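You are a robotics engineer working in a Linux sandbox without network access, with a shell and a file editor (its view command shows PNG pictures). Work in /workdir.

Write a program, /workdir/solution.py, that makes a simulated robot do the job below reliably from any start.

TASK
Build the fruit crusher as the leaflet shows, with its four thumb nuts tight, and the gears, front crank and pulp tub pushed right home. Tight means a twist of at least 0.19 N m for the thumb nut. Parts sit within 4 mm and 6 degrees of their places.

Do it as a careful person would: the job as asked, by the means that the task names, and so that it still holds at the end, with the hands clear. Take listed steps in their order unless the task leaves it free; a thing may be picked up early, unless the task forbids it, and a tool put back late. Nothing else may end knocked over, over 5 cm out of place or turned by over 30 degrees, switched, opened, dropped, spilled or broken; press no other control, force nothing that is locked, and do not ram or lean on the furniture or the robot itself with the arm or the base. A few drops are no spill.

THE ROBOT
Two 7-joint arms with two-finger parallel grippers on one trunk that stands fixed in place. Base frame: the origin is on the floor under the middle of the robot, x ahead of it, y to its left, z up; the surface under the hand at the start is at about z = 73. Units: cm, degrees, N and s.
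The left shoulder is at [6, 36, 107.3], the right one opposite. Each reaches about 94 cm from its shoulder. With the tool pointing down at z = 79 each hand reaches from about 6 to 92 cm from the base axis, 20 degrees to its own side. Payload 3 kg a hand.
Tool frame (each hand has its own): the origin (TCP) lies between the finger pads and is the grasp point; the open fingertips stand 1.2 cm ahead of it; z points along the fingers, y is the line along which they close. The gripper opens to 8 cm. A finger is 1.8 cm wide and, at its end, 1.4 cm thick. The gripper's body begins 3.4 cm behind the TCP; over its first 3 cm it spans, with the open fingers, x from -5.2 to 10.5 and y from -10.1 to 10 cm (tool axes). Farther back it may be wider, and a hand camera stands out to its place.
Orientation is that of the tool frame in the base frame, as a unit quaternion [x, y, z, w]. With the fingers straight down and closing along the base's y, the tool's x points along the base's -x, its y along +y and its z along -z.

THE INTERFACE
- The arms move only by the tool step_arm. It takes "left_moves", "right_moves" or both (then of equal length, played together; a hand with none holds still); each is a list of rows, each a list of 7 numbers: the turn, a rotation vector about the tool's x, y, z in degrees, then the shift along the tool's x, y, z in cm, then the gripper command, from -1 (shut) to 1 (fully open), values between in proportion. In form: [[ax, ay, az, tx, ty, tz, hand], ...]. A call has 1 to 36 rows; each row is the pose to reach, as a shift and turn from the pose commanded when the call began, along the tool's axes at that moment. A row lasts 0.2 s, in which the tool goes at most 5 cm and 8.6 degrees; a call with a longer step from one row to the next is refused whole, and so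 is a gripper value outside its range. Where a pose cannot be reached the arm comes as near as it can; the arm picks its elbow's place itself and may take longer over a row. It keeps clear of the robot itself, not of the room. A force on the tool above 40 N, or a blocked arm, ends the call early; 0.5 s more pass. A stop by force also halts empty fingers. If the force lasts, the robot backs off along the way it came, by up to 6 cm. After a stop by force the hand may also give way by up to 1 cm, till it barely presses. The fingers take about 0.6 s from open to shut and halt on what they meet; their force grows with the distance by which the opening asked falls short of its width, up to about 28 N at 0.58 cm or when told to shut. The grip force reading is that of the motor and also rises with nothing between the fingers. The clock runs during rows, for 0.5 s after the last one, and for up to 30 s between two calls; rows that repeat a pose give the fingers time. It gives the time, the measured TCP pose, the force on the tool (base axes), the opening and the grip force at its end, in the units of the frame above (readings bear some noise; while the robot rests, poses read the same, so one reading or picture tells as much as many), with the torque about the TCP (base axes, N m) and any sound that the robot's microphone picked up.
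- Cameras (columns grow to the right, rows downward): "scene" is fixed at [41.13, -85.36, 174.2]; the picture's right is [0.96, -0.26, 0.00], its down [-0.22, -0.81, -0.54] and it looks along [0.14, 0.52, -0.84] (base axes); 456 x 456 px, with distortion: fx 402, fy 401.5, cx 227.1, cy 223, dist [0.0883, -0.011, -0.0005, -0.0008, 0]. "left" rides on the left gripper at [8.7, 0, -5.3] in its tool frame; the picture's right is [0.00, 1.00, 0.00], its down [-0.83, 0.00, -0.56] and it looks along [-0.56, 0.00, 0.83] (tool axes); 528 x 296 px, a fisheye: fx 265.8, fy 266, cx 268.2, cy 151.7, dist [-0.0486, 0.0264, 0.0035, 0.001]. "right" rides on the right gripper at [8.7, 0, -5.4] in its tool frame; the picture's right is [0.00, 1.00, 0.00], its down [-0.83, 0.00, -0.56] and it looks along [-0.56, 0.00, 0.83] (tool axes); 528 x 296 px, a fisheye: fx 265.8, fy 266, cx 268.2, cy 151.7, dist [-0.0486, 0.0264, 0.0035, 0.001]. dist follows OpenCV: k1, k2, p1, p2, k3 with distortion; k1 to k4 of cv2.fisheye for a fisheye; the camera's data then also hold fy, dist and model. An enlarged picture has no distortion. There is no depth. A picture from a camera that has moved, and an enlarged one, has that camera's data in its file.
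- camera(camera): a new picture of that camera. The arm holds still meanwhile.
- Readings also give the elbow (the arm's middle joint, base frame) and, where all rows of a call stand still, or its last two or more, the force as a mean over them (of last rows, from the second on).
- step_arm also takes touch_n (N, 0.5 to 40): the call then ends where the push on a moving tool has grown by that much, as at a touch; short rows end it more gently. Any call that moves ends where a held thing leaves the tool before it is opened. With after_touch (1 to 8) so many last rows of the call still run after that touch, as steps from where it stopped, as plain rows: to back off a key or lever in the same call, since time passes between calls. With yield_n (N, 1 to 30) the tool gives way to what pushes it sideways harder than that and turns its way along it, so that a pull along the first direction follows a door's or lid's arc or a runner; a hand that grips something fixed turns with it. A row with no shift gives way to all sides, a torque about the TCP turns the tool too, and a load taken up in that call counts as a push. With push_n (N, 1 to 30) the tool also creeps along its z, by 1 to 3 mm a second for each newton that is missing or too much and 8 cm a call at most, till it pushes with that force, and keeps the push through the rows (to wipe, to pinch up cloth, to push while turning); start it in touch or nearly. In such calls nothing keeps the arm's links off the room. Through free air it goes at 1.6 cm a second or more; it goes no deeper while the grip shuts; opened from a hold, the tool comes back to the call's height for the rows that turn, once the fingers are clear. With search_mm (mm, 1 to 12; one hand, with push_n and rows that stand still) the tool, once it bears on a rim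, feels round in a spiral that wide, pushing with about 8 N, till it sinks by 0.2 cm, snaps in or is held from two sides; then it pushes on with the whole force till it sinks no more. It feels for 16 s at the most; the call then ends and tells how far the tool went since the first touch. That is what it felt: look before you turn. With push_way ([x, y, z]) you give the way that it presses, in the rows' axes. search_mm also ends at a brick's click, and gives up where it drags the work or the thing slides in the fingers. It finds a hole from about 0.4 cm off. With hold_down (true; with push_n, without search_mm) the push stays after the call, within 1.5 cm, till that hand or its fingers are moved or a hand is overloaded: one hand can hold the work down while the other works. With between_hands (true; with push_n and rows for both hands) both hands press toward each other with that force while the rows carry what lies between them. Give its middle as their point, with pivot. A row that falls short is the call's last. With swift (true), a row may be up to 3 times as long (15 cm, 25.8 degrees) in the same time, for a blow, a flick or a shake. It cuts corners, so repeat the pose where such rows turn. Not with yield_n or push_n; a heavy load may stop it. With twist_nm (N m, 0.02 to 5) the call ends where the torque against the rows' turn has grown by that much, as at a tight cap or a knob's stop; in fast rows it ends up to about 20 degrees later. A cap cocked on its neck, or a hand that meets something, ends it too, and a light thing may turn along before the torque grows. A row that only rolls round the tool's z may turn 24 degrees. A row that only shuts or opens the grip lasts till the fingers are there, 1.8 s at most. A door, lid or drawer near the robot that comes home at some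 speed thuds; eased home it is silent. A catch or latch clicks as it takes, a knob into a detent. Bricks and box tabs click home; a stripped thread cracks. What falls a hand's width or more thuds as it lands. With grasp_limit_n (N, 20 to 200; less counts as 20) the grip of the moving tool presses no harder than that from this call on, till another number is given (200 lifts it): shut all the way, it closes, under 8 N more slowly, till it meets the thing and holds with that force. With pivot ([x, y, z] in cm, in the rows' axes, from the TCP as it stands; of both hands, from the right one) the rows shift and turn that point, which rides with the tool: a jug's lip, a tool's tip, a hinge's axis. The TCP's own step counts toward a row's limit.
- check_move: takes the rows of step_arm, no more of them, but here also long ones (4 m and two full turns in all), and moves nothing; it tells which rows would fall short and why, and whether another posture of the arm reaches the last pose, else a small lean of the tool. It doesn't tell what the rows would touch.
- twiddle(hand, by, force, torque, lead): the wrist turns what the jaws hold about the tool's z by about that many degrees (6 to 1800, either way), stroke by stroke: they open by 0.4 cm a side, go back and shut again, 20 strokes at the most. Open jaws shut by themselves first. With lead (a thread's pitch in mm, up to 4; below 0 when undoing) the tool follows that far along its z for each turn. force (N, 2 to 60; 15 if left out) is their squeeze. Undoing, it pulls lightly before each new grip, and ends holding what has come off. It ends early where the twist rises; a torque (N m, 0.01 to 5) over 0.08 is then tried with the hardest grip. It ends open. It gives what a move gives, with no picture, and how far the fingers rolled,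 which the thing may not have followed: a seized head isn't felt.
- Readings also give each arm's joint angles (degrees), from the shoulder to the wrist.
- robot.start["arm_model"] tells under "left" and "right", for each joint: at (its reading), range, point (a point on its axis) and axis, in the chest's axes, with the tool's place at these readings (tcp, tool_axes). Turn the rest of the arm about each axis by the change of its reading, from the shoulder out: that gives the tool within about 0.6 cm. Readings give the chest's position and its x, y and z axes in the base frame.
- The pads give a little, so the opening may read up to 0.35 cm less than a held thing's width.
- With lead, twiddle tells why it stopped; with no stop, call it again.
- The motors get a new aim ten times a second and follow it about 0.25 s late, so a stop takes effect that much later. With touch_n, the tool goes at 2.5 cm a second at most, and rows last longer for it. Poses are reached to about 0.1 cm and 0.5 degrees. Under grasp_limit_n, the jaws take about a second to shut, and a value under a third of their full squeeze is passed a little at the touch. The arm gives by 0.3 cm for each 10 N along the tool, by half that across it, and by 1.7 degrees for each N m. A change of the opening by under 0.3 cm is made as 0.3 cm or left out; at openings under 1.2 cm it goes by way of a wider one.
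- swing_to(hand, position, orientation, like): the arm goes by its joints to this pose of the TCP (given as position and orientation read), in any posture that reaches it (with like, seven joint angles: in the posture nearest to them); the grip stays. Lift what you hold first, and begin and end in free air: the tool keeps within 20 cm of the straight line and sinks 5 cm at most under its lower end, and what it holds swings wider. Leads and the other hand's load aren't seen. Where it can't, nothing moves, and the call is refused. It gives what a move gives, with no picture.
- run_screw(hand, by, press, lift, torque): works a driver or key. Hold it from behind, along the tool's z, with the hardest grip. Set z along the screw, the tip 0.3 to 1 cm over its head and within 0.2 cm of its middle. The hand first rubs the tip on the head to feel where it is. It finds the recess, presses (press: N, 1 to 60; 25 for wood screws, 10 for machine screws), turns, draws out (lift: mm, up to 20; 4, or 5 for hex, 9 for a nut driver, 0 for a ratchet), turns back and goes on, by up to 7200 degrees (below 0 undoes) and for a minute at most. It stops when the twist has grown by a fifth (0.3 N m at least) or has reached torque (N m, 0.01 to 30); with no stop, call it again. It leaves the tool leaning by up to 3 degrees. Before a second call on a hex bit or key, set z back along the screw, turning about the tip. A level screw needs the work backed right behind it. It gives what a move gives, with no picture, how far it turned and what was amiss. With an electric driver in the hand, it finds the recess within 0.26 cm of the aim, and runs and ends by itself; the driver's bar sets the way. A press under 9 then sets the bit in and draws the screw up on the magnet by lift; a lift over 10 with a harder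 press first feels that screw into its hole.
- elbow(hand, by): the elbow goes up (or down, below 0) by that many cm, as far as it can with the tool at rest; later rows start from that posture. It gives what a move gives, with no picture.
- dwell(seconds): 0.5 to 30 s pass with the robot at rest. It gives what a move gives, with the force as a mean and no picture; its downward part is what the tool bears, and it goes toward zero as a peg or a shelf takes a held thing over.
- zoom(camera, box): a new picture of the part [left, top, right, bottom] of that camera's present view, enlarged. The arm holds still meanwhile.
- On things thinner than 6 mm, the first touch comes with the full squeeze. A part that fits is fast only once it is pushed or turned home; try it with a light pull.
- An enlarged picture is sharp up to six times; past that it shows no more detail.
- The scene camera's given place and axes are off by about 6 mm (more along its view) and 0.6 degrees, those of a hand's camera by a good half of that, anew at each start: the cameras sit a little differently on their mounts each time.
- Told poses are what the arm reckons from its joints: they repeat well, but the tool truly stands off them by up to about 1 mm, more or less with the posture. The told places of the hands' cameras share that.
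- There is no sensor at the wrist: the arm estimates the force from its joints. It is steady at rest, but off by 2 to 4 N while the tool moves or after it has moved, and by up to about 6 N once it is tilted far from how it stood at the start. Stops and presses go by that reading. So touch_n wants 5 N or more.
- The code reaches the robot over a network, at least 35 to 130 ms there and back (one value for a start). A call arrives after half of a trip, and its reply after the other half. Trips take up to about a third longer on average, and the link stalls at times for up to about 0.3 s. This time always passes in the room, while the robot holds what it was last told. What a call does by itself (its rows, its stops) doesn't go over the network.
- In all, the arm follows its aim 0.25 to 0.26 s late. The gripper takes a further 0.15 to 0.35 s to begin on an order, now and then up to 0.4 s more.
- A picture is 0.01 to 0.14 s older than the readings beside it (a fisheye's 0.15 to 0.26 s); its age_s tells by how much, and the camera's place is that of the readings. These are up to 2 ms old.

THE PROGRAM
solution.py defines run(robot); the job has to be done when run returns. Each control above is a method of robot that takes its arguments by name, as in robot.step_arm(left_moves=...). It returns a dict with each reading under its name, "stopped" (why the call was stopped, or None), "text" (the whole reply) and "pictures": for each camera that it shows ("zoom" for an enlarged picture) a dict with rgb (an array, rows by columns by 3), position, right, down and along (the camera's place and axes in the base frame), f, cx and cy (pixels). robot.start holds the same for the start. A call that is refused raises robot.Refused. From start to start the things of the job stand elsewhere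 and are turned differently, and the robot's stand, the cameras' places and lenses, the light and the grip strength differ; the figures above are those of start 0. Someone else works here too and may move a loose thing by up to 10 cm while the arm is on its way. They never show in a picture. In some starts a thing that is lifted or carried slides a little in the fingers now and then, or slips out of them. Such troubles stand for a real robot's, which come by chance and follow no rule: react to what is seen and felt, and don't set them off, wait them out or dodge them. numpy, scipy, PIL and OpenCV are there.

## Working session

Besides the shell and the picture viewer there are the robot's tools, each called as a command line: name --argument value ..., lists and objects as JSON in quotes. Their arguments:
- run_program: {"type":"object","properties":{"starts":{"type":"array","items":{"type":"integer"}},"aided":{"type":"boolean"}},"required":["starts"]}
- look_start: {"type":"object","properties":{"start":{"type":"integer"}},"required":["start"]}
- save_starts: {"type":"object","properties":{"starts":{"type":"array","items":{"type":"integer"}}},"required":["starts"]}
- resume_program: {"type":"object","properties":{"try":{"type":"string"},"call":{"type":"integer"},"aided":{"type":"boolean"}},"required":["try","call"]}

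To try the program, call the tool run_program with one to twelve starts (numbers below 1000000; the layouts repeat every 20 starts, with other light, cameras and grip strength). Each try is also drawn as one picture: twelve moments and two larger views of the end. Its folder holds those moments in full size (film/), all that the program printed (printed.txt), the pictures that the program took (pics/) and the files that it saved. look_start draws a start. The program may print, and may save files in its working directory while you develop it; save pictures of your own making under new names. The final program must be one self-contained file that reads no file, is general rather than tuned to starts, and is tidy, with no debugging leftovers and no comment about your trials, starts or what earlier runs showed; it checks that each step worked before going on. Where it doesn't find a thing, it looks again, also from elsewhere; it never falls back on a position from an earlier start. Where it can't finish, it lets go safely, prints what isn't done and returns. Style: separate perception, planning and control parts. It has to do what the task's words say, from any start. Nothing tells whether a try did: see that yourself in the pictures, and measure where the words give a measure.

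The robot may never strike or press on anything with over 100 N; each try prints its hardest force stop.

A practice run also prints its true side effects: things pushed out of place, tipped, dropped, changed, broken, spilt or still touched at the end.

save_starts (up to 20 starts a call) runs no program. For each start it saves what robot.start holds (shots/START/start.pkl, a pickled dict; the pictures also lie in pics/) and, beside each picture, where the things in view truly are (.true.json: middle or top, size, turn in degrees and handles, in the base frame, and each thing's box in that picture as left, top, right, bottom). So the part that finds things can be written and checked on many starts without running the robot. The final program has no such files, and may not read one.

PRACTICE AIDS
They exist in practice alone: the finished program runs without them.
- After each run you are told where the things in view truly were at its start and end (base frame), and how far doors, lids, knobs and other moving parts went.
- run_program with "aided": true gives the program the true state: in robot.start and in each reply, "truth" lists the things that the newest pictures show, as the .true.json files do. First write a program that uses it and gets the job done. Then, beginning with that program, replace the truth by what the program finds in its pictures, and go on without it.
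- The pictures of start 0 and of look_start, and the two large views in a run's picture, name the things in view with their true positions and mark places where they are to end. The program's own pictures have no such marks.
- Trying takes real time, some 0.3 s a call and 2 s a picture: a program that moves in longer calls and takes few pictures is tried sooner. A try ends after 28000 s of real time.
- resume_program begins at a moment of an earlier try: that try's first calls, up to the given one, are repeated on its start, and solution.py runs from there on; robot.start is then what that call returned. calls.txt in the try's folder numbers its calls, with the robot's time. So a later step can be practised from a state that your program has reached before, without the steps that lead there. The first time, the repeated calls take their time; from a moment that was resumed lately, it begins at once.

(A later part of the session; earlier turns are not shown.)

```bash
cd /workdir && ls -la . src dev runs view | head -120
```

```text
.:
total 44
drwxr-xr-x  9 agent agent 4096 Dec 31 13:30 .
drwxr-xr-x 22 root  root  4096 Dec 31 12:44 ..
drwxr-xr-x  2 agent agent 4096 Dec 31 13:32 dev
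drwxr-xr-x  2 agent agent 4096 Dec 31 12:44 pics
drwxr-xr-x 12 agent agent 4096 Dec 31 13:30 runs
drwxr-xr-x 22 agent agent 4096 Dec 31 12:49 shots
-rw-r--r--  1 agent agent 2323 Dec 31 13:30 solution.py
drwxr-xr-x  2 agent agent 4096 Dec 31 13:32 src
drwxr-xr-x  3 agent agent 4096 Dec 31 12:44 start0
drwxr-xr-x  2 agent agent 4096 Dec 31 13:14 view

dev:
total 56
drwxr-xr-x 2 agent agent 4096 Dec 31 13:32 .
drwxr-xr-x 9 agent agent 4096 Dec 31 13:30 ..
-rwxr-xr-x 1 agent agent  156 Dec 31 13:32 build.sh
-rw-r--r-- 1 agent agent  256 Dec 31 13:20 cL.npy
-rw-r--r-- 1 agent agent  256 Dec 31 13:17 cR.npy
-rw-r--r-- 1 agent agent 1026 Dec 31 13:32 env.py
-rw-r--r-- 1 agent agent 1176 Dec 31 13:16 m_frame.py
-rw-r--r-- 1 agent agent 4956 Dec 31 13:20 m_parts.py
-rw-r--r-- 1 agent agent 3466 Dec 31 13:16 meas.py
-rw-r--r-- 1 agent agent  636 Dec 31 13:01 mont.py
-rw-r--r-- 1 agent agent  588 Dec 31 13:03 tile.py
-rw-r--r-- 1 agent agent  545 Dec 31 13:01 tr.py
-rw-r--r-- 1 agent agent 1960 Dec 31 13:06 xlib.py

runs:
total 48
drwxr-xr-x 12 agent agent 4096 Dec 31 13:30 .
drwxr-xr-x  9 agent agent 4096 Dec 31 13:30 ..
drwxr-xr-x  3 agent agent 4096 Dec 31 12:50 002_start1
drwxr-xr-x  4 agent agent 4096 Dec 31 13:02 003_start8
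drwxr-xr-x  4 agent agent 4096 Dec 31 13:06 004_start8
drwxr-xr-x  4 agent agent 4096 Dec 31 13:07 005_start8
drwxr-xr-x  4 agent agent 4096 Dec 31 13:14 006_start8
drwxr-xr-x  4 agent agent 4096 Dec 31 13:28 007_start8
drwxr-xr-x  4 agent agent 4096 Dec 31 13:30 008_start0
drwxr-xr-x  4 agent agent 4096 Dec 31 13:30 008_start13
drwxr-xr-x  4 agent agent 4096 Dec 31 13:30 008_start17
drwxr-xr-x  4 agent agent 4096 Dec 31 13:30 008_start18

src:
total 52
drwxr-xr-x 2 agent agent  4096 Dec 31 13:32 .
drwxr-xr-x 9 agent agent  4096 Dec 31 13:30 ..
-rw-r--r-- 1 agent agent  6471 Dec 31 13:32 10_geometry.py
-rw-r--r-- 1 agent agent  7794 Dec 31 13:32 20_models.py
-rw-r--r-- 1 agent agent  7021 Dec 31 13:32 30_view.py
-rw-r--r-- 1 agent agent 11966 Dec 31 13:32 32_fit.py
-rw-r--r-- 1 agent agent  5131 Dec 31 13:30 40_kin.py

view:
total 15772
drwxr-xr-x 2 agent agent    4096 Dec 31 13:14 .
drwxr-xr-x 9 agent agent    4096 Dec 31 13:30 ..
-rw-r--r-- 1 agent agent 1164686 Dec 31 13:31 a.png
-rw-r--r-- 1 agent agent 2002174 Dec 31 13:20 b.png
-rw-r--r-- 1 agent agent 3787024 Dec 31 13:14 c.png
-rw-r--r-- 1 agent agent 2677643 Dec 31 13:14 d.png
-rw-r--r-- 1 agent agent 3259039 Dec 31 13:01 m0.png
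-rw-r--r-- 1 agent agent 3243643 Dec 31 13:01 m1.png
```

```bash
cd /workdir && cat src/10_geometry.py src/20_models.py
```

```text
"""Builds the fruit crusher of the leaflet with a two-armed robot.

The file has six parts: geometry, the kit's models, perception, planning, control and the job.
Lengths are in cm, angles in degrees and forces in N. A pose is a 4 x 4 matrix.
"""
import functools
import itertools

import cv2
import numpy as np
from scipy.spatial import ConvexHull
from scipy.spatial.transform import Rotation

# ======================================================================================
# Geometry
# ======================================================================================

X, Y, Z = np.eye(3)


def shift(x=0.0, y=0.0, z=0.0):
    pose = np.eye(4)
    pose[:3, 3] = x, y, z
    return pose


def turn(axis, angle=1.0):
    pose = np.eye(4)
    pose[:3, :3] = cv2.Rodrigues(np.radians(np.asarray(axis, float) * angle))[0]
    return pose


def inverse(pose):
    out = np.eye(4)
    out[:3, :3] = pose[:3, :3].T
    out[:3, 3] = -pose[:3, :3].T @ pose[:3, 3]
    return out


def apply(pose, points):
    return np.asarray(points, float) @ pose[:3, :3].T + pose[:3, 3]


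def from_twist(twist):
    """The pose of six numbers: a shift, then a rotation vector."""
    return shift(*twist[:3]) @ turn(twist[3:])


def to_twist(pose):
    return np.r_[pose[:3, 3], Rotation.from_matrix(pose[:3, :3]).as_rotvec(degrees=True)]


def gap(first, second):
    """The distance and the angle between two poses."""
    twist = to_twist(inverse(first) @ second)
    return np.linalg.norm(twist[:3]), np.linalg.norm(twist[3:])


def heading(direction):
    return np.degrees(np.arctan2(direction[1], direction[0]))


def wrap(angle, period=360.0):
    return (angle + period / 2) % period - period / 2


def unit(vectors):
    return vectors / np.maximum(np.linalg.norm(vectors, axis=-1, keepdims=True), 1e-9)


def box(xs, ys, zs):
    """The corners of a box; each side is a pair of limits or a half width."""
    spans = [(-s, s) if np.isscalar(s) else s for s in (xs, ys, zs)]
    return np.array(list(itertools.product(*spans)), float)


def ring(radius, z, sides=32, phase=0.0):
    angles = np.radians(phase) + np.arange(sides) * 2 * np.pi / sides
    return np.c_[radius * np.cos(angles), radius * np.sin(angles), np.full(sides, float(z))]


def lathe(*profile, sides=32):
    """The corners of a convex body of revolution about z, from (radius, z) pairs."""
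    return np.vstack([ring(radius, z, sides) for radius, z in profile])


def square(half, z):
    return ring(half * np.sqrt(2), z, 4, 45)


class Shape:
    """A rigid thing made of convex solids.

    `marks` are closed loops on its faces, such as the rims of holes, each with its face's normal.
    """

    def __init__(self, solids, marks=(), step=0.25):
        self.solids = [np.asarray(solid, float) for solid in solids]
        self.corners = np.vstack(self.solids)
        self.radius = np.linalg.norm(self.corners, axis=1).max()
        self.low, self.high = self.corners.min(axis=0), self.corners.max(axis=0)
        hulls = [ConvexHull(solid) for solid in self.solids]
        faces = [np.unique(hull.equations.round(6) + 0.0, axis=0) for hull in hulls]
        self.planes = np.vstack(faces)
        self.first_plane = np.cumsum([0] + [len(f) for f in faces[:-1]])
        edges = [edge for hull in hulls for edge in self._hull_edges(hull)]
        self.lines = np.array([edge[:2] for edge in edges])
        samples = self._sample(edges, step)
        samples = samples[self._on_crease(samples)]
        loops = [(a, b, normal, normal) for loop, normal in marks
                 for a, b in zip(loop, np.roll(loop, -1, axis=0))]
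        sharp = np.einsum("ij,ij->i", samples[:, 2], samples[:, 3]) < 0.92
        if loops:
            samples = np.vstack([samples, self._sample(loops, step)])
        self.sharp = np.r_[sharp, np.ones(len(samples) - len(sharp), bool)]
        self.points, self.tangents = samples[:, 0], samples[:, 1]
        self.normals = samples[:, 2:]

    @staticmethod
    def _hull_edges(hull):
        for face, neighbours in enumerate(hull.neighbors):
            for corner, other in enumerate(neighbours):
                normals = hull.equations[[face, other], :3]
                if other > face and normals[0] @ normals[1] < 0.9999:
                    yield (*hull.points[np.delete(hull.simplices[face], corner)], *normals)

    @staticmethod
    def _sample(edges, step):
        """Rows of (point, tangent as long as the piece of edge it stands for, two normals)."""
        rows = []
        for start, end, first, second in edges:
            count = max(1, int(round(np.linalg.norm(end - start) / step)))
            piece = (end - start) / count
            rows += [(start + piece * (k + 0.5), piece, first, second) for k in range(count)]
        return np.array(rows)

    def _on_crease(self, samples):
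        """False for edges that lie buried, or flush with a neighbouring solid."""
        points, first, second = samples[:, 0], samples[:, 2], samples[:, 3]
        across, out = unit(first - second) * 0.02, unit(first + second) * 0.02
        filled = sum((self.distance(points + d) < 0).astype(int) for d in (across, -across, out))
        return filled % 2 == 0

    def distance(self, points):
        """A lower bound of each point's distance from the shape, negative inside."""
        heights = points @ self.planes[:, :3].T + self.planes[:, 3]
        return np.maximum.reduceat(heights, self.first_plane, axis=1).min(axis=1)

    def hides(self, eye, points, swell=-0.01):
        """Whether the shape, grown by `swell`, stands between the eye and each point."""
        if not len(points):
            return np.zeros(0, bool)
        heights = points @ self.planes[:, :3].T + self.planes[:, 3] - swell
        rates = (eye - points) @ self.planes[:, :3].T
        rates[np.abs(rates) < 1e-9] = 1e-9
        crossing = -heights / rates
        enter = np.maximum.reduceat(np.where(rates < 0, crossing, 0), self.first_plane, axis=1)
        leave = np.minimum.reduceat(np.where(rates > 0, crossing, 1), self.first_plane, axis=1)
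        return (np.maximum(enter, 0) < np.minimum(leave, 1)).any(axis=1)

    def outline(self, eye):
        """The indices of the edge samples that show from the eye."""
        facing = np.einsum("ijk,ik->ij", self.normals, eye - self.points) > 0
        shown = np.flatnonzero((self.sharp & facing.any(axis=1)) | (facing[:, 0] != facing[:, 1]))
        return shown[~self.hides(eye, self.points[shown])]


# ======================================================================================
# The kit and the hand
# ======================================================================================
# The frame's own axes: x from its open front to its back, y to the left, z up from the table.
# Shafts lie along y, with their square ends toward -y.

SIGNS = (1, -1)
ALONG_Y = turn(X, -90)
BOARD_TOP, NOTCH_FLOOR, WALL_TOP, SEAT_TOP, STUD_TOP = 1.6, 9.9, 12.5, 14.5, 14.9
WALL_Y, SHAFT_X, SHAFT_Z, STUD_X = 5.555, 2.58, 11.55, 8.5
SHOULDER_Y, SHAFT_END_Y = -7.0, -10.42


def frame_shape():
    solids = [box(10.85, 9.88, (0, BOARD_TOP)), box((6.7, 7.5), 4.66, (BOARD_TOP, 2.82))]
    for side in SIGNS:
        wall, crest = (side * 4.66, side * 6.45), (side * 4.8, side * 6.31)
        solids.append(box(9.7, wall, (BOARD_TOP, NOTCH_FLOOR)))
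        for low, high in ((-9.7, -3.87), (-1.29, 1.29), (3.87, 9.7)):
            solids.append(np.vstack([box((low, high), wall, (NOTCH_FLOOR, WALL_TOP - 0.14)),
                                     box((low + 0.14, high - 0.14), crest, (WALL_TOP,))]))
        solids.append(box((side * 5.45, side * 6.65), 4.66, (7.58, SEAT_TOP)))
        solids.append(box((side * 6.37, side * 6.65), 4.58, (SEAT_TOP, 15.14)))
        for end in SIGNS:
            solids.append(box((end * 5.47, end * 6.37), (side * 4.29, side * 4.58),
                              (SEAT_TOP, 15.14)))
            solids.append(lathe((0.37, WALL_TOP), (0.37, STUD_TOP), sides=16)
                          + [end * STUD_X, side * WALL_Y, 0])
    return Shape(solids)


def block_shape():
    solids = [box(0.695, 0.945, (0, 1.0))]
    for side in SIGNS:
        solids.append(np.vstack([box((side * 0.695, side * 1.25), 1.25, (0, 2.4)),
                                 box((side * 0.895, side * 1.25), 1.25, (2.6,))]))
        solids += [box((side * 1.25, side * 1.65), (end * 0.946, end * 1.25), (0, 2.6))
                   for end in SIGNS]
    return Shape([solid - [0, 0, 1.3] for solid in solids], step=0.12)


def roller_shape():
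    ridge = np.vstack([box((2.03,), 0.52, 4.25), box((2.46,), 0.1, 4.25)])
    solids = [np.vstack([ring(2.1, z, 12, 15) for z in (-4.25, 4.25)]),
              lathe((0.65, SHOULDER_Y), (0.65, 6.97), sides=24),
              np.vstack([square(0.452, SHOULDER_Y), square(0.452, SHAFT_END_Y + 0.12),
                         square(0.33, SHAFT_END_Y)])]
    solids += [apply(turn(Z, 30 * k), ridge) for k in range(12)]
    return Shape([apply(ALONG_Y, solid) for solid in solids], step=0.3)


def shaft_shape():
    solids = [lathe((0.65, SHOULDER_Y), (0.65, -4.3), sides=24),
              np.vstack([square(0.452, SHOULDER_Y), square(0.452, SHAFT_END_Y + 0.12),
                         square(0.33, SHAFT_END_Y)])]
    return Shape([apply(ALONG_Y, solid) for solid in solids], step=0.07)


def bar_shape():
    holes = [(ring(0.5, face * 0.49, 20) + [end * STUD_X, 0, 0], face * Z)
             for end in SIGNS for face in SIGNS]
    return Shape([box(9.7, 0.84, 0.49)], holes, step=0.2)


def nut_shape():
    return Shape([lathe((0.785, -1.6), (0.785, 0.2)), lathe((1.32, 0.2), (1.32, 1.6))],
                 [(ring(0.45, face * 1.6, 20), face * Z) for face in SIGNS], step=0.15)


def gear_shape():
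    tooth = np.vstack([box((1.97, 2.52), 0.285, 0.55), box((2.95,), 0.115, 0.55),
                       box((1.97, 2.95), 0.02, 0.695)])
    solids = [lathe((2.07, -0.695), (2.07, 0.695), sides=36)]
    solids += [apply(turn(Z, 30 * k), tooth) for k in range(12)]
    mouths = [(apply(ALONG_Y, square(0.595, face * 0.695)), face * Y) for face in SIGNS]
    return Shape([apply(ALONG_Y, solid) for solid in solids], mouths, step=0.17)


def crank_shape():
    """The origin is the socket's mouth; the arm lies along x."""
    handle = lathe((0.79, -2.9), (1.07, -3.38), (1.07, -7.42), (0.79, -7.9), sides=24)
    return Shape([apply(ALONG_Y, lathe((1.095, -2.9), (1.095, 0))),
                  box((0, 7.78), (-2.9, -2.35), 0.65), apply(ALONG_Y, handle) + [7, 0, 0]],
                 [(apply(ALONG_Y, square(0.595, 0)), Y)], step=0.15)


def hopper_shape():
    levels = [(6.15, 4.2, 0), (6.15, 4.2, 1.2), (7.5, 7, 6.2), (7.5, 7, 7.8)]
    solids = []
    for tier, side in itertools.product(zip(levels, levels[1:]), SIGNS):
        solids.append(np.vstack([box((side * (x - 0.3), side * x), y, (z,)) for x, y, z in tier]))
        solids.append(np.vstack([box(x - 0.3, (side * (y - 0.3), side * y), (z,))
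                                 for x, y, z in tier]))
    return Shape(solids)


def tub_shape():
    solids = [box(6.4, 4.3, (0, 0.3)), box((-10, -6.4), 1.2, (2.75, 4.4))]
    for side in SIGNS:
        solids += [box(6.4, (side * 4, side * 4.3), (0.3, 5)),
                   box((side * 6.1, side * 6.4), 4, (0.3, 5))]
    return Shape(solids)


def roller_rack_shape():
    solids = [box(7.38, 7.4, (0, 0.78))]
    for side in SIGNS:
        rail = (side * 4.92, side * 6.12)
        solids.append(box(6.9, rail, (0.78, 3)))
        solids += [box(span, rail, (3, 3.95)) for span in ((-6.9, -4.95), 3.48, (4.95, 6.9))]
    return Shape(solids, step=0.4)


def gear_rack_shape():
    solids = [box(3.95, 4.92, (0, 1.18))]
    for middle, side in itertools.product((2.7, -2.7), SIGNS):
        solids += [box(3.18, (middle + side * 0.86, middle + side * 1.22), (1.18, 2.6)),
                   box((side * 2.83, side * 3.18), (middle - 0.86, middle + 0.86), (1.18, 2.6))]
    return Shape(solids, step=0.3)


def leaflet_shape():
    return Shape([np.vstack([box((0, 16), 21.1, (0,)), box((0,), 21.1, (0.3,)),
                             box((13,), 21.1, (27,))])], step=0.8)


def pad_shape():
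    """The black pad of the finger on the tool's +y side."""
    depth = (0.02, 0.97)
    return Shape([np.vstack([box(0.87, depth, (-0.56, 0.85)), box(0.74, depth, (1.09,)),
                             box(0.5, depth, (1.22,))])], step=0.08)


def finger_shape():
    """The finger on the tool's +y side, with its pad's face at y = 0."""
    return Shape([np.vstack([box(0.88, (0, 1.5), (-0.6, 0.9)), box(0.58, (0, 1.5), (1.2,))]),
                  np.vstack([box(0.9, (0.75, 1.7), (-0.6,)), box(1.05, (1.8, 2.65), (-2.2,))]),
                  box(1.05, (1.1, 2.65), (-3.4, -2.2))], step=0.3)


def palm_shape():
    """The gripper's body, its camera and the wrist, in the tool's frame."""
    return Shape([np.vstack([box(1.7, 10.1, (-3.4, -10.3)), box(2.1, 5, (-3.4,)),
                             box(3.2, 4, (-8, -10.3))]),
                  box((6.9, 10.8), 1.5, (-4.6, -8.7)), box((3, 8), 1, (-7, -11)),
                  box((-5.2, -2.5), 2.2, (-4.1, -8.4)),
                  lathe((4.6, -10.3), (8.8, -12), (8.8, -15), (5.5, -17), (5.5, -29), sides=12)],
                 step=0.8)


SHAPES = {"frame": frame_shape(), "block": block_shape(), "roller": roller_shape(),
          "bar": bar_shape(), "nut": nut_shape(), "gear": gear_shape(), "crank": crank_shape(),
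          "hopper": hopper_shape(), "tub": tub_shape(), "roller rack": roller_rack_shape(),
          "gear rack": gear_rack_shape(), "leaflet": leaflet_shape()}
SHAFT, PAD, FINGER, PALM = shaft_shape(), pad_shape(), finger_shape(), palm_shape()
RACK_LOADS = {
    "roller rack": [("roller", shift(side * 4.22, 0, 3.65) @ turn(Y, side * 7.5))
                    for side in SIGNS],
    "gear rack": [("gear", shift(0, side * 2.7, 4.07) @ turn(Y, -15)) for side in SIGNS]}
COUNTS = {"leaflet": 1, "roller rack": 1, "gear rack": 1, "hopper": 1, "tub": 1, "bar": 2,
          "crank": 1, "block": 4, "nut": 4}
POINTING_DOWN = turn(Y, 180)


def hand_bodies(tool, opening):
    """The hand as (shape, pose) pairs."""
    return [(FINGER, tool @ shift(y=opening / 2)),
            (FINGER, tool @ turn(Z, 180) @ shift(y=opening / 2)), (PALM, tool)]
```

```bash
cd /workdir && cat src/30_view.py src/32_fit.py src/40_kin.py
```

```text
# ======================================================================================
# Perception
# ======================================================================================

class View:
    """An undistorted picture. `told` is the camera's given pose, `pose` the corrected one."""

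    def __init__(self, picture, correction=np.eye(4)):
        self.rgb = np.asarray(picture["rgb"])
        self.focal = float(picture["f"])
        self.centre = np.array([picture["cx"], picture["cy"]], float)
        self.size = np.array(self.rgb.shape[1::-1])
        axes = np.c_[picture["right"], picture["down"], picture["along"]]
        self.told = shift(*picture["position"])
        self.told[:3, :3] = Rotation.from_matrix(axes).as_matrix()
        self.pose = self.told @ correction
        self.screens = []
        tone = np.sqrt(self.rgb.astype(np.float32) + 8) * 16
        self.tone = cv2.GaussianBlur(tone, (0, 0), 0.8)

    @property
    def eye(self):
        return self.pose[:3, 3]

    def project(self, points):
        local = apply(inverse(self.pose), points)
        return local[..., :2] / np.maximum(local[..., 2:], 1e-3) * self.focal + self.centre

    def shows(self, pixels, margin=3):
        return ((pixels >= margin) & (pixels <= self.size - 1 - margin)).all(axis=-1)

    def on_level(self, pixels, z):
        """Where the rays through these pixels meet the level z."""
        flat = (np.asarray(pixels, float) - self.centre) / self.focal
        rays = np.concatenate([flat, np.ones_like(flat[..., :1])], axis=-1) @ self.pose[:3, :3].T
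        return self.eye + rays * (z - self.eye[2]) / rays[..., 2:]

    def edges_of(self, shape, pose, others=()):
        """The shape's visible edge samples: indices, pixels, unit normals and lengths in pixels."""
        index = shape.outline(apply(inverse(pose), self.eye))
        index = index[self.shows(self.project(apply(pose, shape.points[index])))]
        for other, place in [*others, *self.screens]:
            back = inverse(place)
            index = index[~other.hides(apply(back, self.eye),
                                       apply(back @ pose, shape.points[index]), 0.03)]
        pixels = self.project(apply(pose, shape.points[index]))
        along = self.project(apply(pose, shape.points[index] + shape.tangents[index])) - pixels
        return index, pixels, unit(along)[:, ::-1] * [1, -1], np.linalg.norm(along, axis=1)

    def steps_across(self, pixels, normals, reach):
        """The colour steps along each normal: their offsets in pixels and their strengths."""
        ticks = np.arange(-reach - 2, reach + 3)
        line = pixels[:, None] + normals[:, None] * ticks[:, None]
        side = (normals[:, ::-1] * [1, -1])[:, None] * 2
        rails = [cv2.remap(self.tone, (line + k * side).astype(np.float32), None,
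                           cv2.INTER_LINEAR, borderMode=cv2.BORDER_REPLICATE) for k in (-1, 0, 1)]
        mean = sum(rails) / 3
        slope = np.linalg.norm(mean[:, 2:] - mean[:, :-2], axis=2) / 2
        skew = np.linalg.norm(rails[2] - rails[0], axis=2)[:, 2:-2] / 4
        before, here, after = slope[:, :-2], slope[:, 1:-1], slope[:, 2:]
        peak = (here >= before) & (here > after) & (here > 1.3) & (skew < 0.45 * here + 0.3)
        nudge = (before - after) / np.minimum(2 * (before - 2 * here + after), -1e-6)
        return ticks[2:-2] + np.clip(nudge, -0.5, 0.5), here * peak

    def nearest_steps(self, pixels, normals, reach):
        """For each normal, the offset of the likeliest step and how far to trust it (0 to 1)."""
        offsets, strengths = self.steps_across(pixels, normals, int(np.ceil(reach)))
        trust = strengths / (strengths + 4)
        best = np.argmax(trust * np.exp(-(offsets / reach) ** 2), axis=1)
        rows = np.arange(len(pixels))
        return offsets[rows, best], trust[rows, best]

    def edge_distances(self):
        """For each of twelve directions, the distance in pixels to an edge that runs that way."""
        dx, dy = (cv2.Sobel(self.tone, cv2.CV_32F, *order) for order in ((1, 0), (0, 1)))
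        xx, yy, xy = ((a * b).sum(axis=2) for a, b in ((dx, dx), (dy, dy), (dx, dy)))
        strength = np.sqrt(xx + yy)
        normal = np.arctan2(cv2.blur(2 * xy, (3, 3)), cv2.blur(xx - yy, (3, 3))) / 2
        floor = max(14.0, 2.2 * float(np.median(strength)))
        edges = cv2.Canny((strength * np.cos(normal)).astype(np.int16),
                          (strength * np.sin(normal)).astype(np.int16),
                          floor, 2 * floor, L2gradient=True) > 0
        maps = []
        for direction in range(0, 180, 15):
            alike = np.abs(wrap(np.degrees(normal) + 90 - direction, 180)) < 18
            maps.append(cv2.distanceTransform((~(edges & alike)).astype(np.uint8), cv2.DIST_L2, 3))
        return np.array(maps)

    def segments(self):
        """The picture's straight edges, as pairs of pixels."""
        finder = cv2.createLineSegmentDetector()
        found = [finder.detect(np.ascontiguousarray(self.rgb[..., channel]))[0]
                 for channel in (0, 2)]
        ends = np.vstack([np.zeros((0, 1, 4)), *(f for f in found if f is not None)])
        return ends.reshape(-1, 2, 2)

    def colours(self):
        """Masks of the kit's colours; bare metal and white plastic count as pale."""
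        smooth = cv2.GaussianBlur(self.rgb, (0, 0), 1.0)
        red, green, blue = np.log(smooth.astype(np.float32) + 6).transpose(2, 0, 1)
        masks = {"green": green - red > 0.25, "warm": red - blue > 0.8}
        masks["pale"] = ~masks["green"] & ~masks["warm"]
        masks["dark"] = masks["pale"] & (green < np.percentile(green, 70) - 0.35)
        return masks

    def coloured(self, colour, pixels):
        column, row = np.moveaxis(np.clip(np.rint(pixels), 0, self.size - 1).astype(int), -1, 0)
        return self.colours[colour][row, column] & self.shows(pixels, 0)

    def rate(self, shape, index, poses, tolerance):
        """For each pose, the share of these edge samples that fall near a like edge."""
        local = (inverse(self.pose) @ poses).astype(np.float32)
        spin = local[:, :3, :3].transpose(0, 2, 1)
        points = shape.points[index].astype(np.float32) @ spin + local[:, None, :3, 3]
        tangents = shape.tangents[index].astype(np.float32) @ spin
        flat = points[..., :2] / np.maximum(points[..., 2:], 0.1)
        along = tangents[..., :2] - flat * tangents[..., 2:]
        pixels = flat * self.focal + self.centre
        column, row = np.moveaxis(np.clip(np.rint(pixels), 0, self.size - 1).astype(int), -1, 0)
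        direction = np.rint(np.arctan2(along[..., 1], along[..., 0]) * 12 / np.pi).astype(int) % 12
        near = np.maximum(0, 1 - self.edge_distances[direction, row, column] / tolerance)
        weights = np.linalg.norm(along, axis=2)
        return (near * weights * self.shows(pixels, 0)).sum(axis=1) / weights.sum(axis=1)


def nudged(pose, twist):
    """The pose shifted along, and turned about, base axes through its own origin."""
    out = turn(twist[3:]) @ pose
    out[:3, 3] = pose[:3, 3] + twist[:3]
    return out


def thinned(index, most):
    return index[np.linspace(0, len(index) - 1, min(most, len(index))).astype(int)]


def align(sightings, slack, reaches=(6, 4, 3, 2)):
    """The unknowns that lay model edges best on picture edges.

    A sighting is (view, shape, others, place): `place` maps the unknowns to the poses of the
    camera and the shape, and `others` may hide it. `slack` is each unknown's expected size.
    """
    slack = np.asarray(slack, float)
    unknowns = np.zeros(len(slack))
    for reach in reaches:
        matches = []
        for view, shape, others, place in sightings:
            view.pose, pose = place(unknowns * slack)
            index, pixels, normals, lengths = view.edges_of(shape, pose, others)
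            if len(index):
                offsets, trust = view.nearest_steps(pixels, normals, reach)
                weights = trust * np.minimum(lengths, 12) / 15
                matches.append((view, place, shape.points[index], normals,
                                pixels + normals * offsets[:, None],
                                weights * min(1, 60 / (weights.sum() + 1e-9))))
        for _ in range(3):
            normal, right = np.eye(len(slack)), -unknowns
            for view, place, points, normals, targets, weights in matches:
                trials = [place(u * slack) for u in [unknowns, *(unknowns + 1e-3 * np.eye(len(slack)))]]
                local = np.array([apply(inverse(camera) @ pose, points) for camera, pose in trials])
                pixels = local[..., :2] / local[..., 2:] * view.focal + view.centre
                misses = ((pixels - targets) * normals).sum(axis=2)
                noise = np.hypot(0.4, 0.015 * view.focal / local[0, :, 2])
                weight = weights / (1 + (misses[0] / (0.35 * reach)) ** 2) / noise ** 2
                slopes = (misses[1:] - misses[0]) / 1e-3
                normal = normal + (slopes * weight) @ slopes.T
                right = right - (slopes * weight) @ misses[0]
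            unknowns = unknowns + np.linalg.solve(normal, right)
    for view, _, _, place in sightings:
        view.pose = place(unknowns * slack)[0]
    return unknowns * slack


def support(views, shape, pose, others=()):
    """The share of the shape's visible edges that the pictures bear out."""
    found = total = 0.0
    for view in views:
        index, pixels, normals, lengths = view.edges_of(shape, pose, others)
        if len(index):
            close = max(1.0, 0.035 * view.focal / np.linalg.norm(pose[:3, 3] - view.eye))
            offsets, trust = view.nearest_steps(pixels, normals, close + 1)
            found += lengths @ ((np.abs(offsets) < close) * np.minimum(1, trust / 0.45))
            total += lengths.sum()
    return found / max(total, 40.0)


def fit(views, shape, pose, slack, others=(), reaches=(6, 4, 3, 2)):
    """Refines a pose that is already right to a few pixels. Returns it with its support."""
    sightings = [(view, shape, others, lambda twist, camera=view.pose: (camera, nudged(pose, twist)))
                 for view in views]
    found = nudged(pose, align(sightings, slack, reaches))
    return found, support(views, shape, found, others)


def search(views, shape, pose, slack, others=()):
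    """Finds a pose that may be off by about twice `slack`. Returns it with its support."""
    slack = np.asarray(slack, float)
    seen = [(view, thinned(index, 160)) for view in views
            if len(index := view.edges_of(shape, pose, others)[0]) > 10]
    results = [fit(views, shape, pose, slack, others)]
    if not seen:
        return results[0]
    random = np.random.default_rng(0)
    spread = max(slack[:3].max(), 0.6 * shape.radius * np.radians(slack[3:].max()))
    leaders = np.zeros((1, 6))
    for scale, count in ((1, 1500), (0.35, 700), (0.12, 500), (0.04, 300)):
        twists = np.resize(leaders, (count, 6)) + random.normal(size=(count, 6)) * slack * scale
        twists[:len(leaders)] = leaders
        poses = np.tile(pose, (count, 1, 1))
        poses[:, :3, :3] = Rotation.from_rotvec(twists[:, 3:], degrees=True).as_matrix() @ pose[:3, :3]
        poses[:, :3, 3] += twists[:, :3]
        rating = sum(view.rate(shape, index, poses, 2 + 0.5 * spread * scale * view.focal
                               / np.linalg.norm(pose[:3, 3] - view.eye)) for view, index in seen)
        leaders = distinct(twists[np.argsort(-rating)[:200]], slack * max(scale / 2, 0.15),
                           count // 50)
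    results += [fit(views, shape, nudged(pose, twist), slack, others) for twist in leaders[:2]]
    return max(results, key=lambda result: result[1])


def distinct(rows, spacing, most):
    """The first rows that differ from all earlier ones by more than `spacing` in some column."""
    kept = rows[:1]
    for row in rows[1:]:
        if len(kept) < most and (np.abs(kept - row) > spacing).any(axis=1).all():
            kept = np.vstack([kept, row])
    return kept


def calibrate(frame_views, pad_views, frame):
    """A hand camera's offset from its given mount, and the frame's pose.

    The finger pads, seen at known openings, fix the camera's place; the frame, seen from
    several sides, fixes its direction. `pad_views` holds (view, tool pose, opening).
    """
    pads = [(view, pose) for view, tool, opening in pad_views
            for _, pose in hand_bodies(tool, opening)[:2]]
    view, tool, opening = pad_views[0]
    pair = Shape([apply(inverse(tool) @ pose, PAD.corners) for _, pose in pads[:2]], step=0.1)
    seen = search([view], pair, tool, [0.35] * 3 + [0.01] * 3)[0]
    first = shift(*view.told[:3, :3].T @ (tool - seen)[:3, 3])
    for view in frame_views:
        view.pose = view.told @ first
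    frame = search(frame_views, SHAPES["frame"], frame, [0.4, 0.4, 0.3, 0.01, 0.01, 0.5])[0]

    def pad_place(view, pose):
        return lambda x: (view.told @ first @ from_twist(x[:6]), pose)

    def frame_place(view, own):
        return lambda x: (view.told @ first @ from_twist(x[:6]) @ from_twist(x[own:own + 6]),
                          nudged(frame, x[6:12]))

    sightings = [(view, PAD, (), pad_place(view, pose)) for view, pose in pads]
    sightings += [(view, SHAPES["frame"], (), frame_place(view, 12 + 6 * k))
                  for k, view in enumerate(frame_views)]
    slack = [0.2] * 3 + [0.4] * 3 + [0.5, 0.5, 0.5, 0.02, 0.02, 1]
    found = align(sightings, slack + ([0.05] * 3 + [0.06] * 3) * len(frame_views), (8, 6, 4, 3, 2))
    return first @ from_twist(found[:6]), nudged(frame, found[6:12])


COLOURS = {"frame": "green", "crank": "green", "block": "warm", "gear": "warm", "nut": "dark",
           "gear rack": "warm"}
ON_TABLE = np.array([0.3, 0.3, 0.05, 0.1, 0.1, 4])


class Finder:
    """Finds things of one kind that rest on a level surface in a given attitude."""

    def __init__(self, kind, attitude=np.eye(4)):
        self.colour = COLOURS.get(kind, "pale")
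        self.shape = SHAPES[kind]
        if kind in RACK_LOADS:
            self.shape = Shape(self.shape.solids + [apply(pose, solid) for load, pose in RACK_LOADS[kind]
                                                    for solid in SHAPES[load].solids], step=0.5)
        self.rest = shift(z=-apply(attitude, self.shape.corners)[:, 2].min()) @ attitude
        above = apply(inverse(self.rest), [0, 0, 50])
        self.index = thinned(self.shape.outline(above), 140)
        middles = np.array([solid.mean(axis=0) for solid in self.shape.solids])
        spots = np.vstack([(solid + middle) / 2 for solid, middle in zip(self.shape.solids, middles)])
        self.spots = apply(self.rest, spots[thinned(np.arange(len(spots)), 30)])
        lines = self.shape.lines[~self.shape.hides(above, self.shape.lines.mean(axis=1))]
        lines = apply(self.rest, lines)
        lines = lines[np.abs(lines[:, 0, 2] - lines[:, 1, 2]) < 0.05]
        lines = lines[np.argsort(-np.linalg.norm(lines[:, 0] - lines[:, 1], axis=1)
                                 - 0.01 * lines[:, 0, 2], kind="stable")]
        self.lines = distinct(lines.reshape(-1, 6), 0.25, 10).reshape(-1, 2, 3)
        self.round = kind == "nut" and abs(attitude[2, 2]) > 0.99

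    def _along_segments(self, view, level):
        """Rows of (x, y, yaw) that lay a long edge of the model on a straight edge of the picture."""
        guesses = []
        for line in self.lines:
            ends = view.on_level(view.segments, level + line[0, 2])[..., :2]
            share = np.linalg.norm(ends[:, 1] - ends[:, 0], axis=1) / np.linalg.norm(line[1] - line[0])
            ends = ends[(share > 0.22) & (share < 1.15)] @ [1, 1j]
            own = line[:, :2] @ [1, 1j]
            for pair, end in itertools.product((ends, ends[:, ::-1]), (0, 1)):
                yaw = np.angle((pair[:, 1] - pair[:, 0]) / (own[1] - own[0]))
                origin = pair[:, end] - own[end] * np.exp(1j * yaw)
                guesses.append(np.c_[origin.real, origin.imag, np.degrees(yaw)])
        return np.vstack(guesses)

    def _on_colour(self, view, level, others, scale):
        """Rows of (x, y, yaw) on patches of the thing's colour that nothing known accounts for."""
        stride = max(2, int(0.14 * self.shape.radius * scale))
        patches = cv2.morphologyEx(view.colours[self.colour].astype(np.uint8), cv2.MORPH_CLOSE,
                                   np.ones((int(1.2 * scale) | 1,) * 2, np.uint8))
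        pixels = np.argwhere(patches[::stride, ::stride])[:, ::-1] * stride
        places = view.on_level(pixels, level + self.rest[2, 3])
        places = places[unclaimed(view, places, others)]
        yaws = [0] if self.round else np.arange(0, 360, 12)
        return np.c_[np.repeat(places[:, :2], len(yaws), axis=0), np.tile(yaws, len(places))]

    def _poses(self, guesses, level):
        poses = np.tile(np.eye(4), (len(guesses), 1, 1))
        poses[:, :3, :3] = Rotation.from_euler("z", guesses[:, 2:], degrees=True).as_matrix()
        poses[:, :2, 3], poses[:, 2, 3] = guesses[:, :2], level
        return poses

    def find(self, view, level, others=(), within=None, most=3):
        """(pose, support) of the best matches in a picture; `within` tests rows of (x, y)."""
        scale = view.focal / (view.eye[2] - level)
        if self.shape.radius > 4:
            guesses = self._along_segments(view, level)
        else:
            guesses = self._on_colour(view, level, others, scale)
        if within is not None:
            guesses = guesses[within(guesses[:, :2])]
        guesses = guesses[thinned(np.arange(len(guesses)), 30000)]
        if not len(guesses):
            return []
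        poses = self._poses(guesses, level)
        spots = self.spots @ poses[:, :3, :3].transpose(0, 2, 1) + poses[:, None, :3, 3]
        likely = view.coloured(self.colour, view.project(spots)).mean(axis=1) > 0.3
        likely[likely] = unclaimed(view, spots[likely].mean(axis=1), others)
        guesses, poses = guesses[likely], poses[likely] @ self.rest
        if not len(guesses):
            return []
        rating = view.rate(self.shape, self.index, poses, 2 + 0.3 * scale)
        order = np.argsort(-rating)[:400]
        found = []
        for *_, k in distinct(np.c_[guesses[order, :2], order], [1.2, 1.2, np.inf], most):
            if rating[int(k)] > 0.3:
                found.append(search([view], self.shape, poses[int(k)], ON_TABLE, others))
        return found


def unclaimed(view, points, others):
    """Whether each point is in plain sight, with no known thing round it or behind it."""
    free = np.ones(len(points), bool)
    beyond = points + unit(points - view.eye) * 1.0
    for shape, pose in [*others, *view.screens]:
        back = inverse(pose)
        free[free] = ~shape.hides(apply(back, view.eye), apply(back, beyond[free]), 0.2)
    return free


# ======================================================================================
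# Planning
# ======================================================================================

class Kinematics:
    """One arm's joints, for telling beforehand which poses it reaches with room to spare."""

    def __init__(self, model, chest):
        self.at = np.array(model["at"], float)
        self.low, self.high = np.array(model["range"], float).T
        self.points = apply(chest, model["point"])
        self.axes = unit(np.array(model["axis"]) @ chest[:3, :3].T)
        tool = shift(*model["tcp"])
        tool[:3, :3] = Rotation.from_matrix(np.array(model["tool_axes"]).T).as_matrix()
        self.tool = chest @ tool
        self.shoulder = self.points[0]

    def forward(self, joints):
        """Tool poses, and each joint's point and axis, for rows of joint angles."""
        chain = np.tile(np.eye(4), (len(joints), 1, 1))
        points, axes = [], []
        for point, axis, angles in zip(self.points, self.axes, np.radians(joints - self.at).T):
            points.append(chain[:, :3, :3] @ point + chain[:, :3, 3])
            axes.append(chain[:, :3, :3] @ axis)
            link = np.tile(np.eye(4), (len(joints), 1, 1))
            link[:, :3, :3] = Rotation.from_rotvec(np.outer(angles, axis)).as_matrix()
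            link[:, :3, 3] = point - link[:, :3, :3] @ point
            chain = chain @ link
        return chain @ self.tool, np.stack(points, 1), np.stack(axes, 1)

    def bearing(self, point):
        return heading(np.asarray(point)[:2] - self.shoulder[:2])

    def solve(self, targets):
        """Elbow-up joint angles for each pose, and their room in degrees (below 0: not reached)."""
        targets = np.array(targets)
        joints = np.tile([0, 10, 0, 115, 0, 60, 0.0], (len(targets), 1))
        wrists = targets[:, :3, 3] - 20 * targets[:, :3, 2]
        joints[:, 0] = self.axes[0, 2] * np.array([self.bearing(wrist) for wrist in wrists])
        poses, _, axes = self.forward(joints)
        rest = Rotation.from_matrix(targets[:, :3, :3] @ poses[:, :3, :3].transpose(0, 2, 1))
        joints[:, 6] = np.einsum("ij,ij->i", rest.as_rotvec(degrees=True), axes[:, 6])
        ease = np.array([1, 1, 0.15, 1, 1, 1, 1])
        for _ in range(25):
            poses, points, axes = self.forward(joints)
            spin = Rotation.from_matrix(targets[:, :3, :3] @ poses[:, :3, :3].transpose(0, 2, 1))
            error = np.c_[(targets[:, :3, 3] - poses[:, :3, 3]) / 30, spin.as_rotvec()]
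            levers = np.cross(axes, poses[:, None, :3, 3] - points) / 30
            jacobian = np.concatenate([levers, axes], axis=2) * ease[:, None]
            normal = jacobian.transpose(0, 2, 1) @ jacobian + 0.004 * np.eye(6)
            step = np.degrees(jacobian @ np.linalg.solve(normal, error[..., None]))[..., 0] * ease
            joints += step * np.minimum(1, 20 / (np.abs(step).max(axis=1, keepdims=True) + 1e-9))
            joints[:, :6] = np.clip(joints[:, :6], self.low[:6], self.high[:6])
        middle = (self.low[6] + self.high[6]) / 2
        joints[:, 6] = middle + wrap(joints[:, 6] - middle)
        room = np.minimum(joints - self.low, self.high - joints)
        room[:, 3] = np.minimum(3 * room[:, 3], joints[:, 3] - 35)
        room[:, 6] -= 15
        return joints, np.where(np.abs(error).max(axis=1) < 0.01, room.min(axis=1), -99)

    def roll_between(self, start, goal):
        """The turn about the vertical that leads from one posture to another within the limits."""
        poses = self.forward(np.linspace(start, goal, 24))[0][:, :3, :3]
        steps = Rotation.from_matrix(poses[1:] @ poses[:-1].transpose(0, 2, 1))
        return steps.as_rotvec(degrees=True)[:, 2].sum()


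def clearance(movers, obstacles, enough=3.0):
    """The least distance between two sets of (shape, pose) pairs, up to `enough`."""
    least = enough
    for pair in itertools.product(movers, obstacles):
        for (shape, pose), (other, place) in (pair, pair[::-1]):
            if np.linalg.norm(pose[:3, 3] - place[:3, 3]) > shape.radius + other.radius + least:
                break
            points = apply(inverse(place) @ pose, shape.points)
            margin = max(least, 0)
            near = ((points > other.low - margin) & (points < other.high + margin)).all(axis=1)
            if near.any():
                least = min(least, other.distance(points[near]).min())
    return least


def blend(start, goal, fractions, roll=None):
    """Poses between two; with `roll`, going about the vertical the way that is nearest to it."""
    spin = Rotation.from_matrix(goal[:3, :3] @ start[:3, :3].T)
    quaternion = spin.as_quat()
    yaw = wrap(2 * np.degrees(np.arctan2(quaternion[2], quaternion[3])))
    if roll is not None:
        yaw = roll + wrap(yaw - roll)
    lean = to_twist(inverse(turn(Z, yaw) @ start) @ goal)[3:]
    poses = []
    for fraction in fractions:
        pose = turn(Z, yaw * fraction) @ start @ turn(lean, fraction)
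        pose[:3, 3] = start[:3, 3] + fraction * (goal[:3, 3] - start[:3, 3])
        poses.append(pose)
    return poses
```

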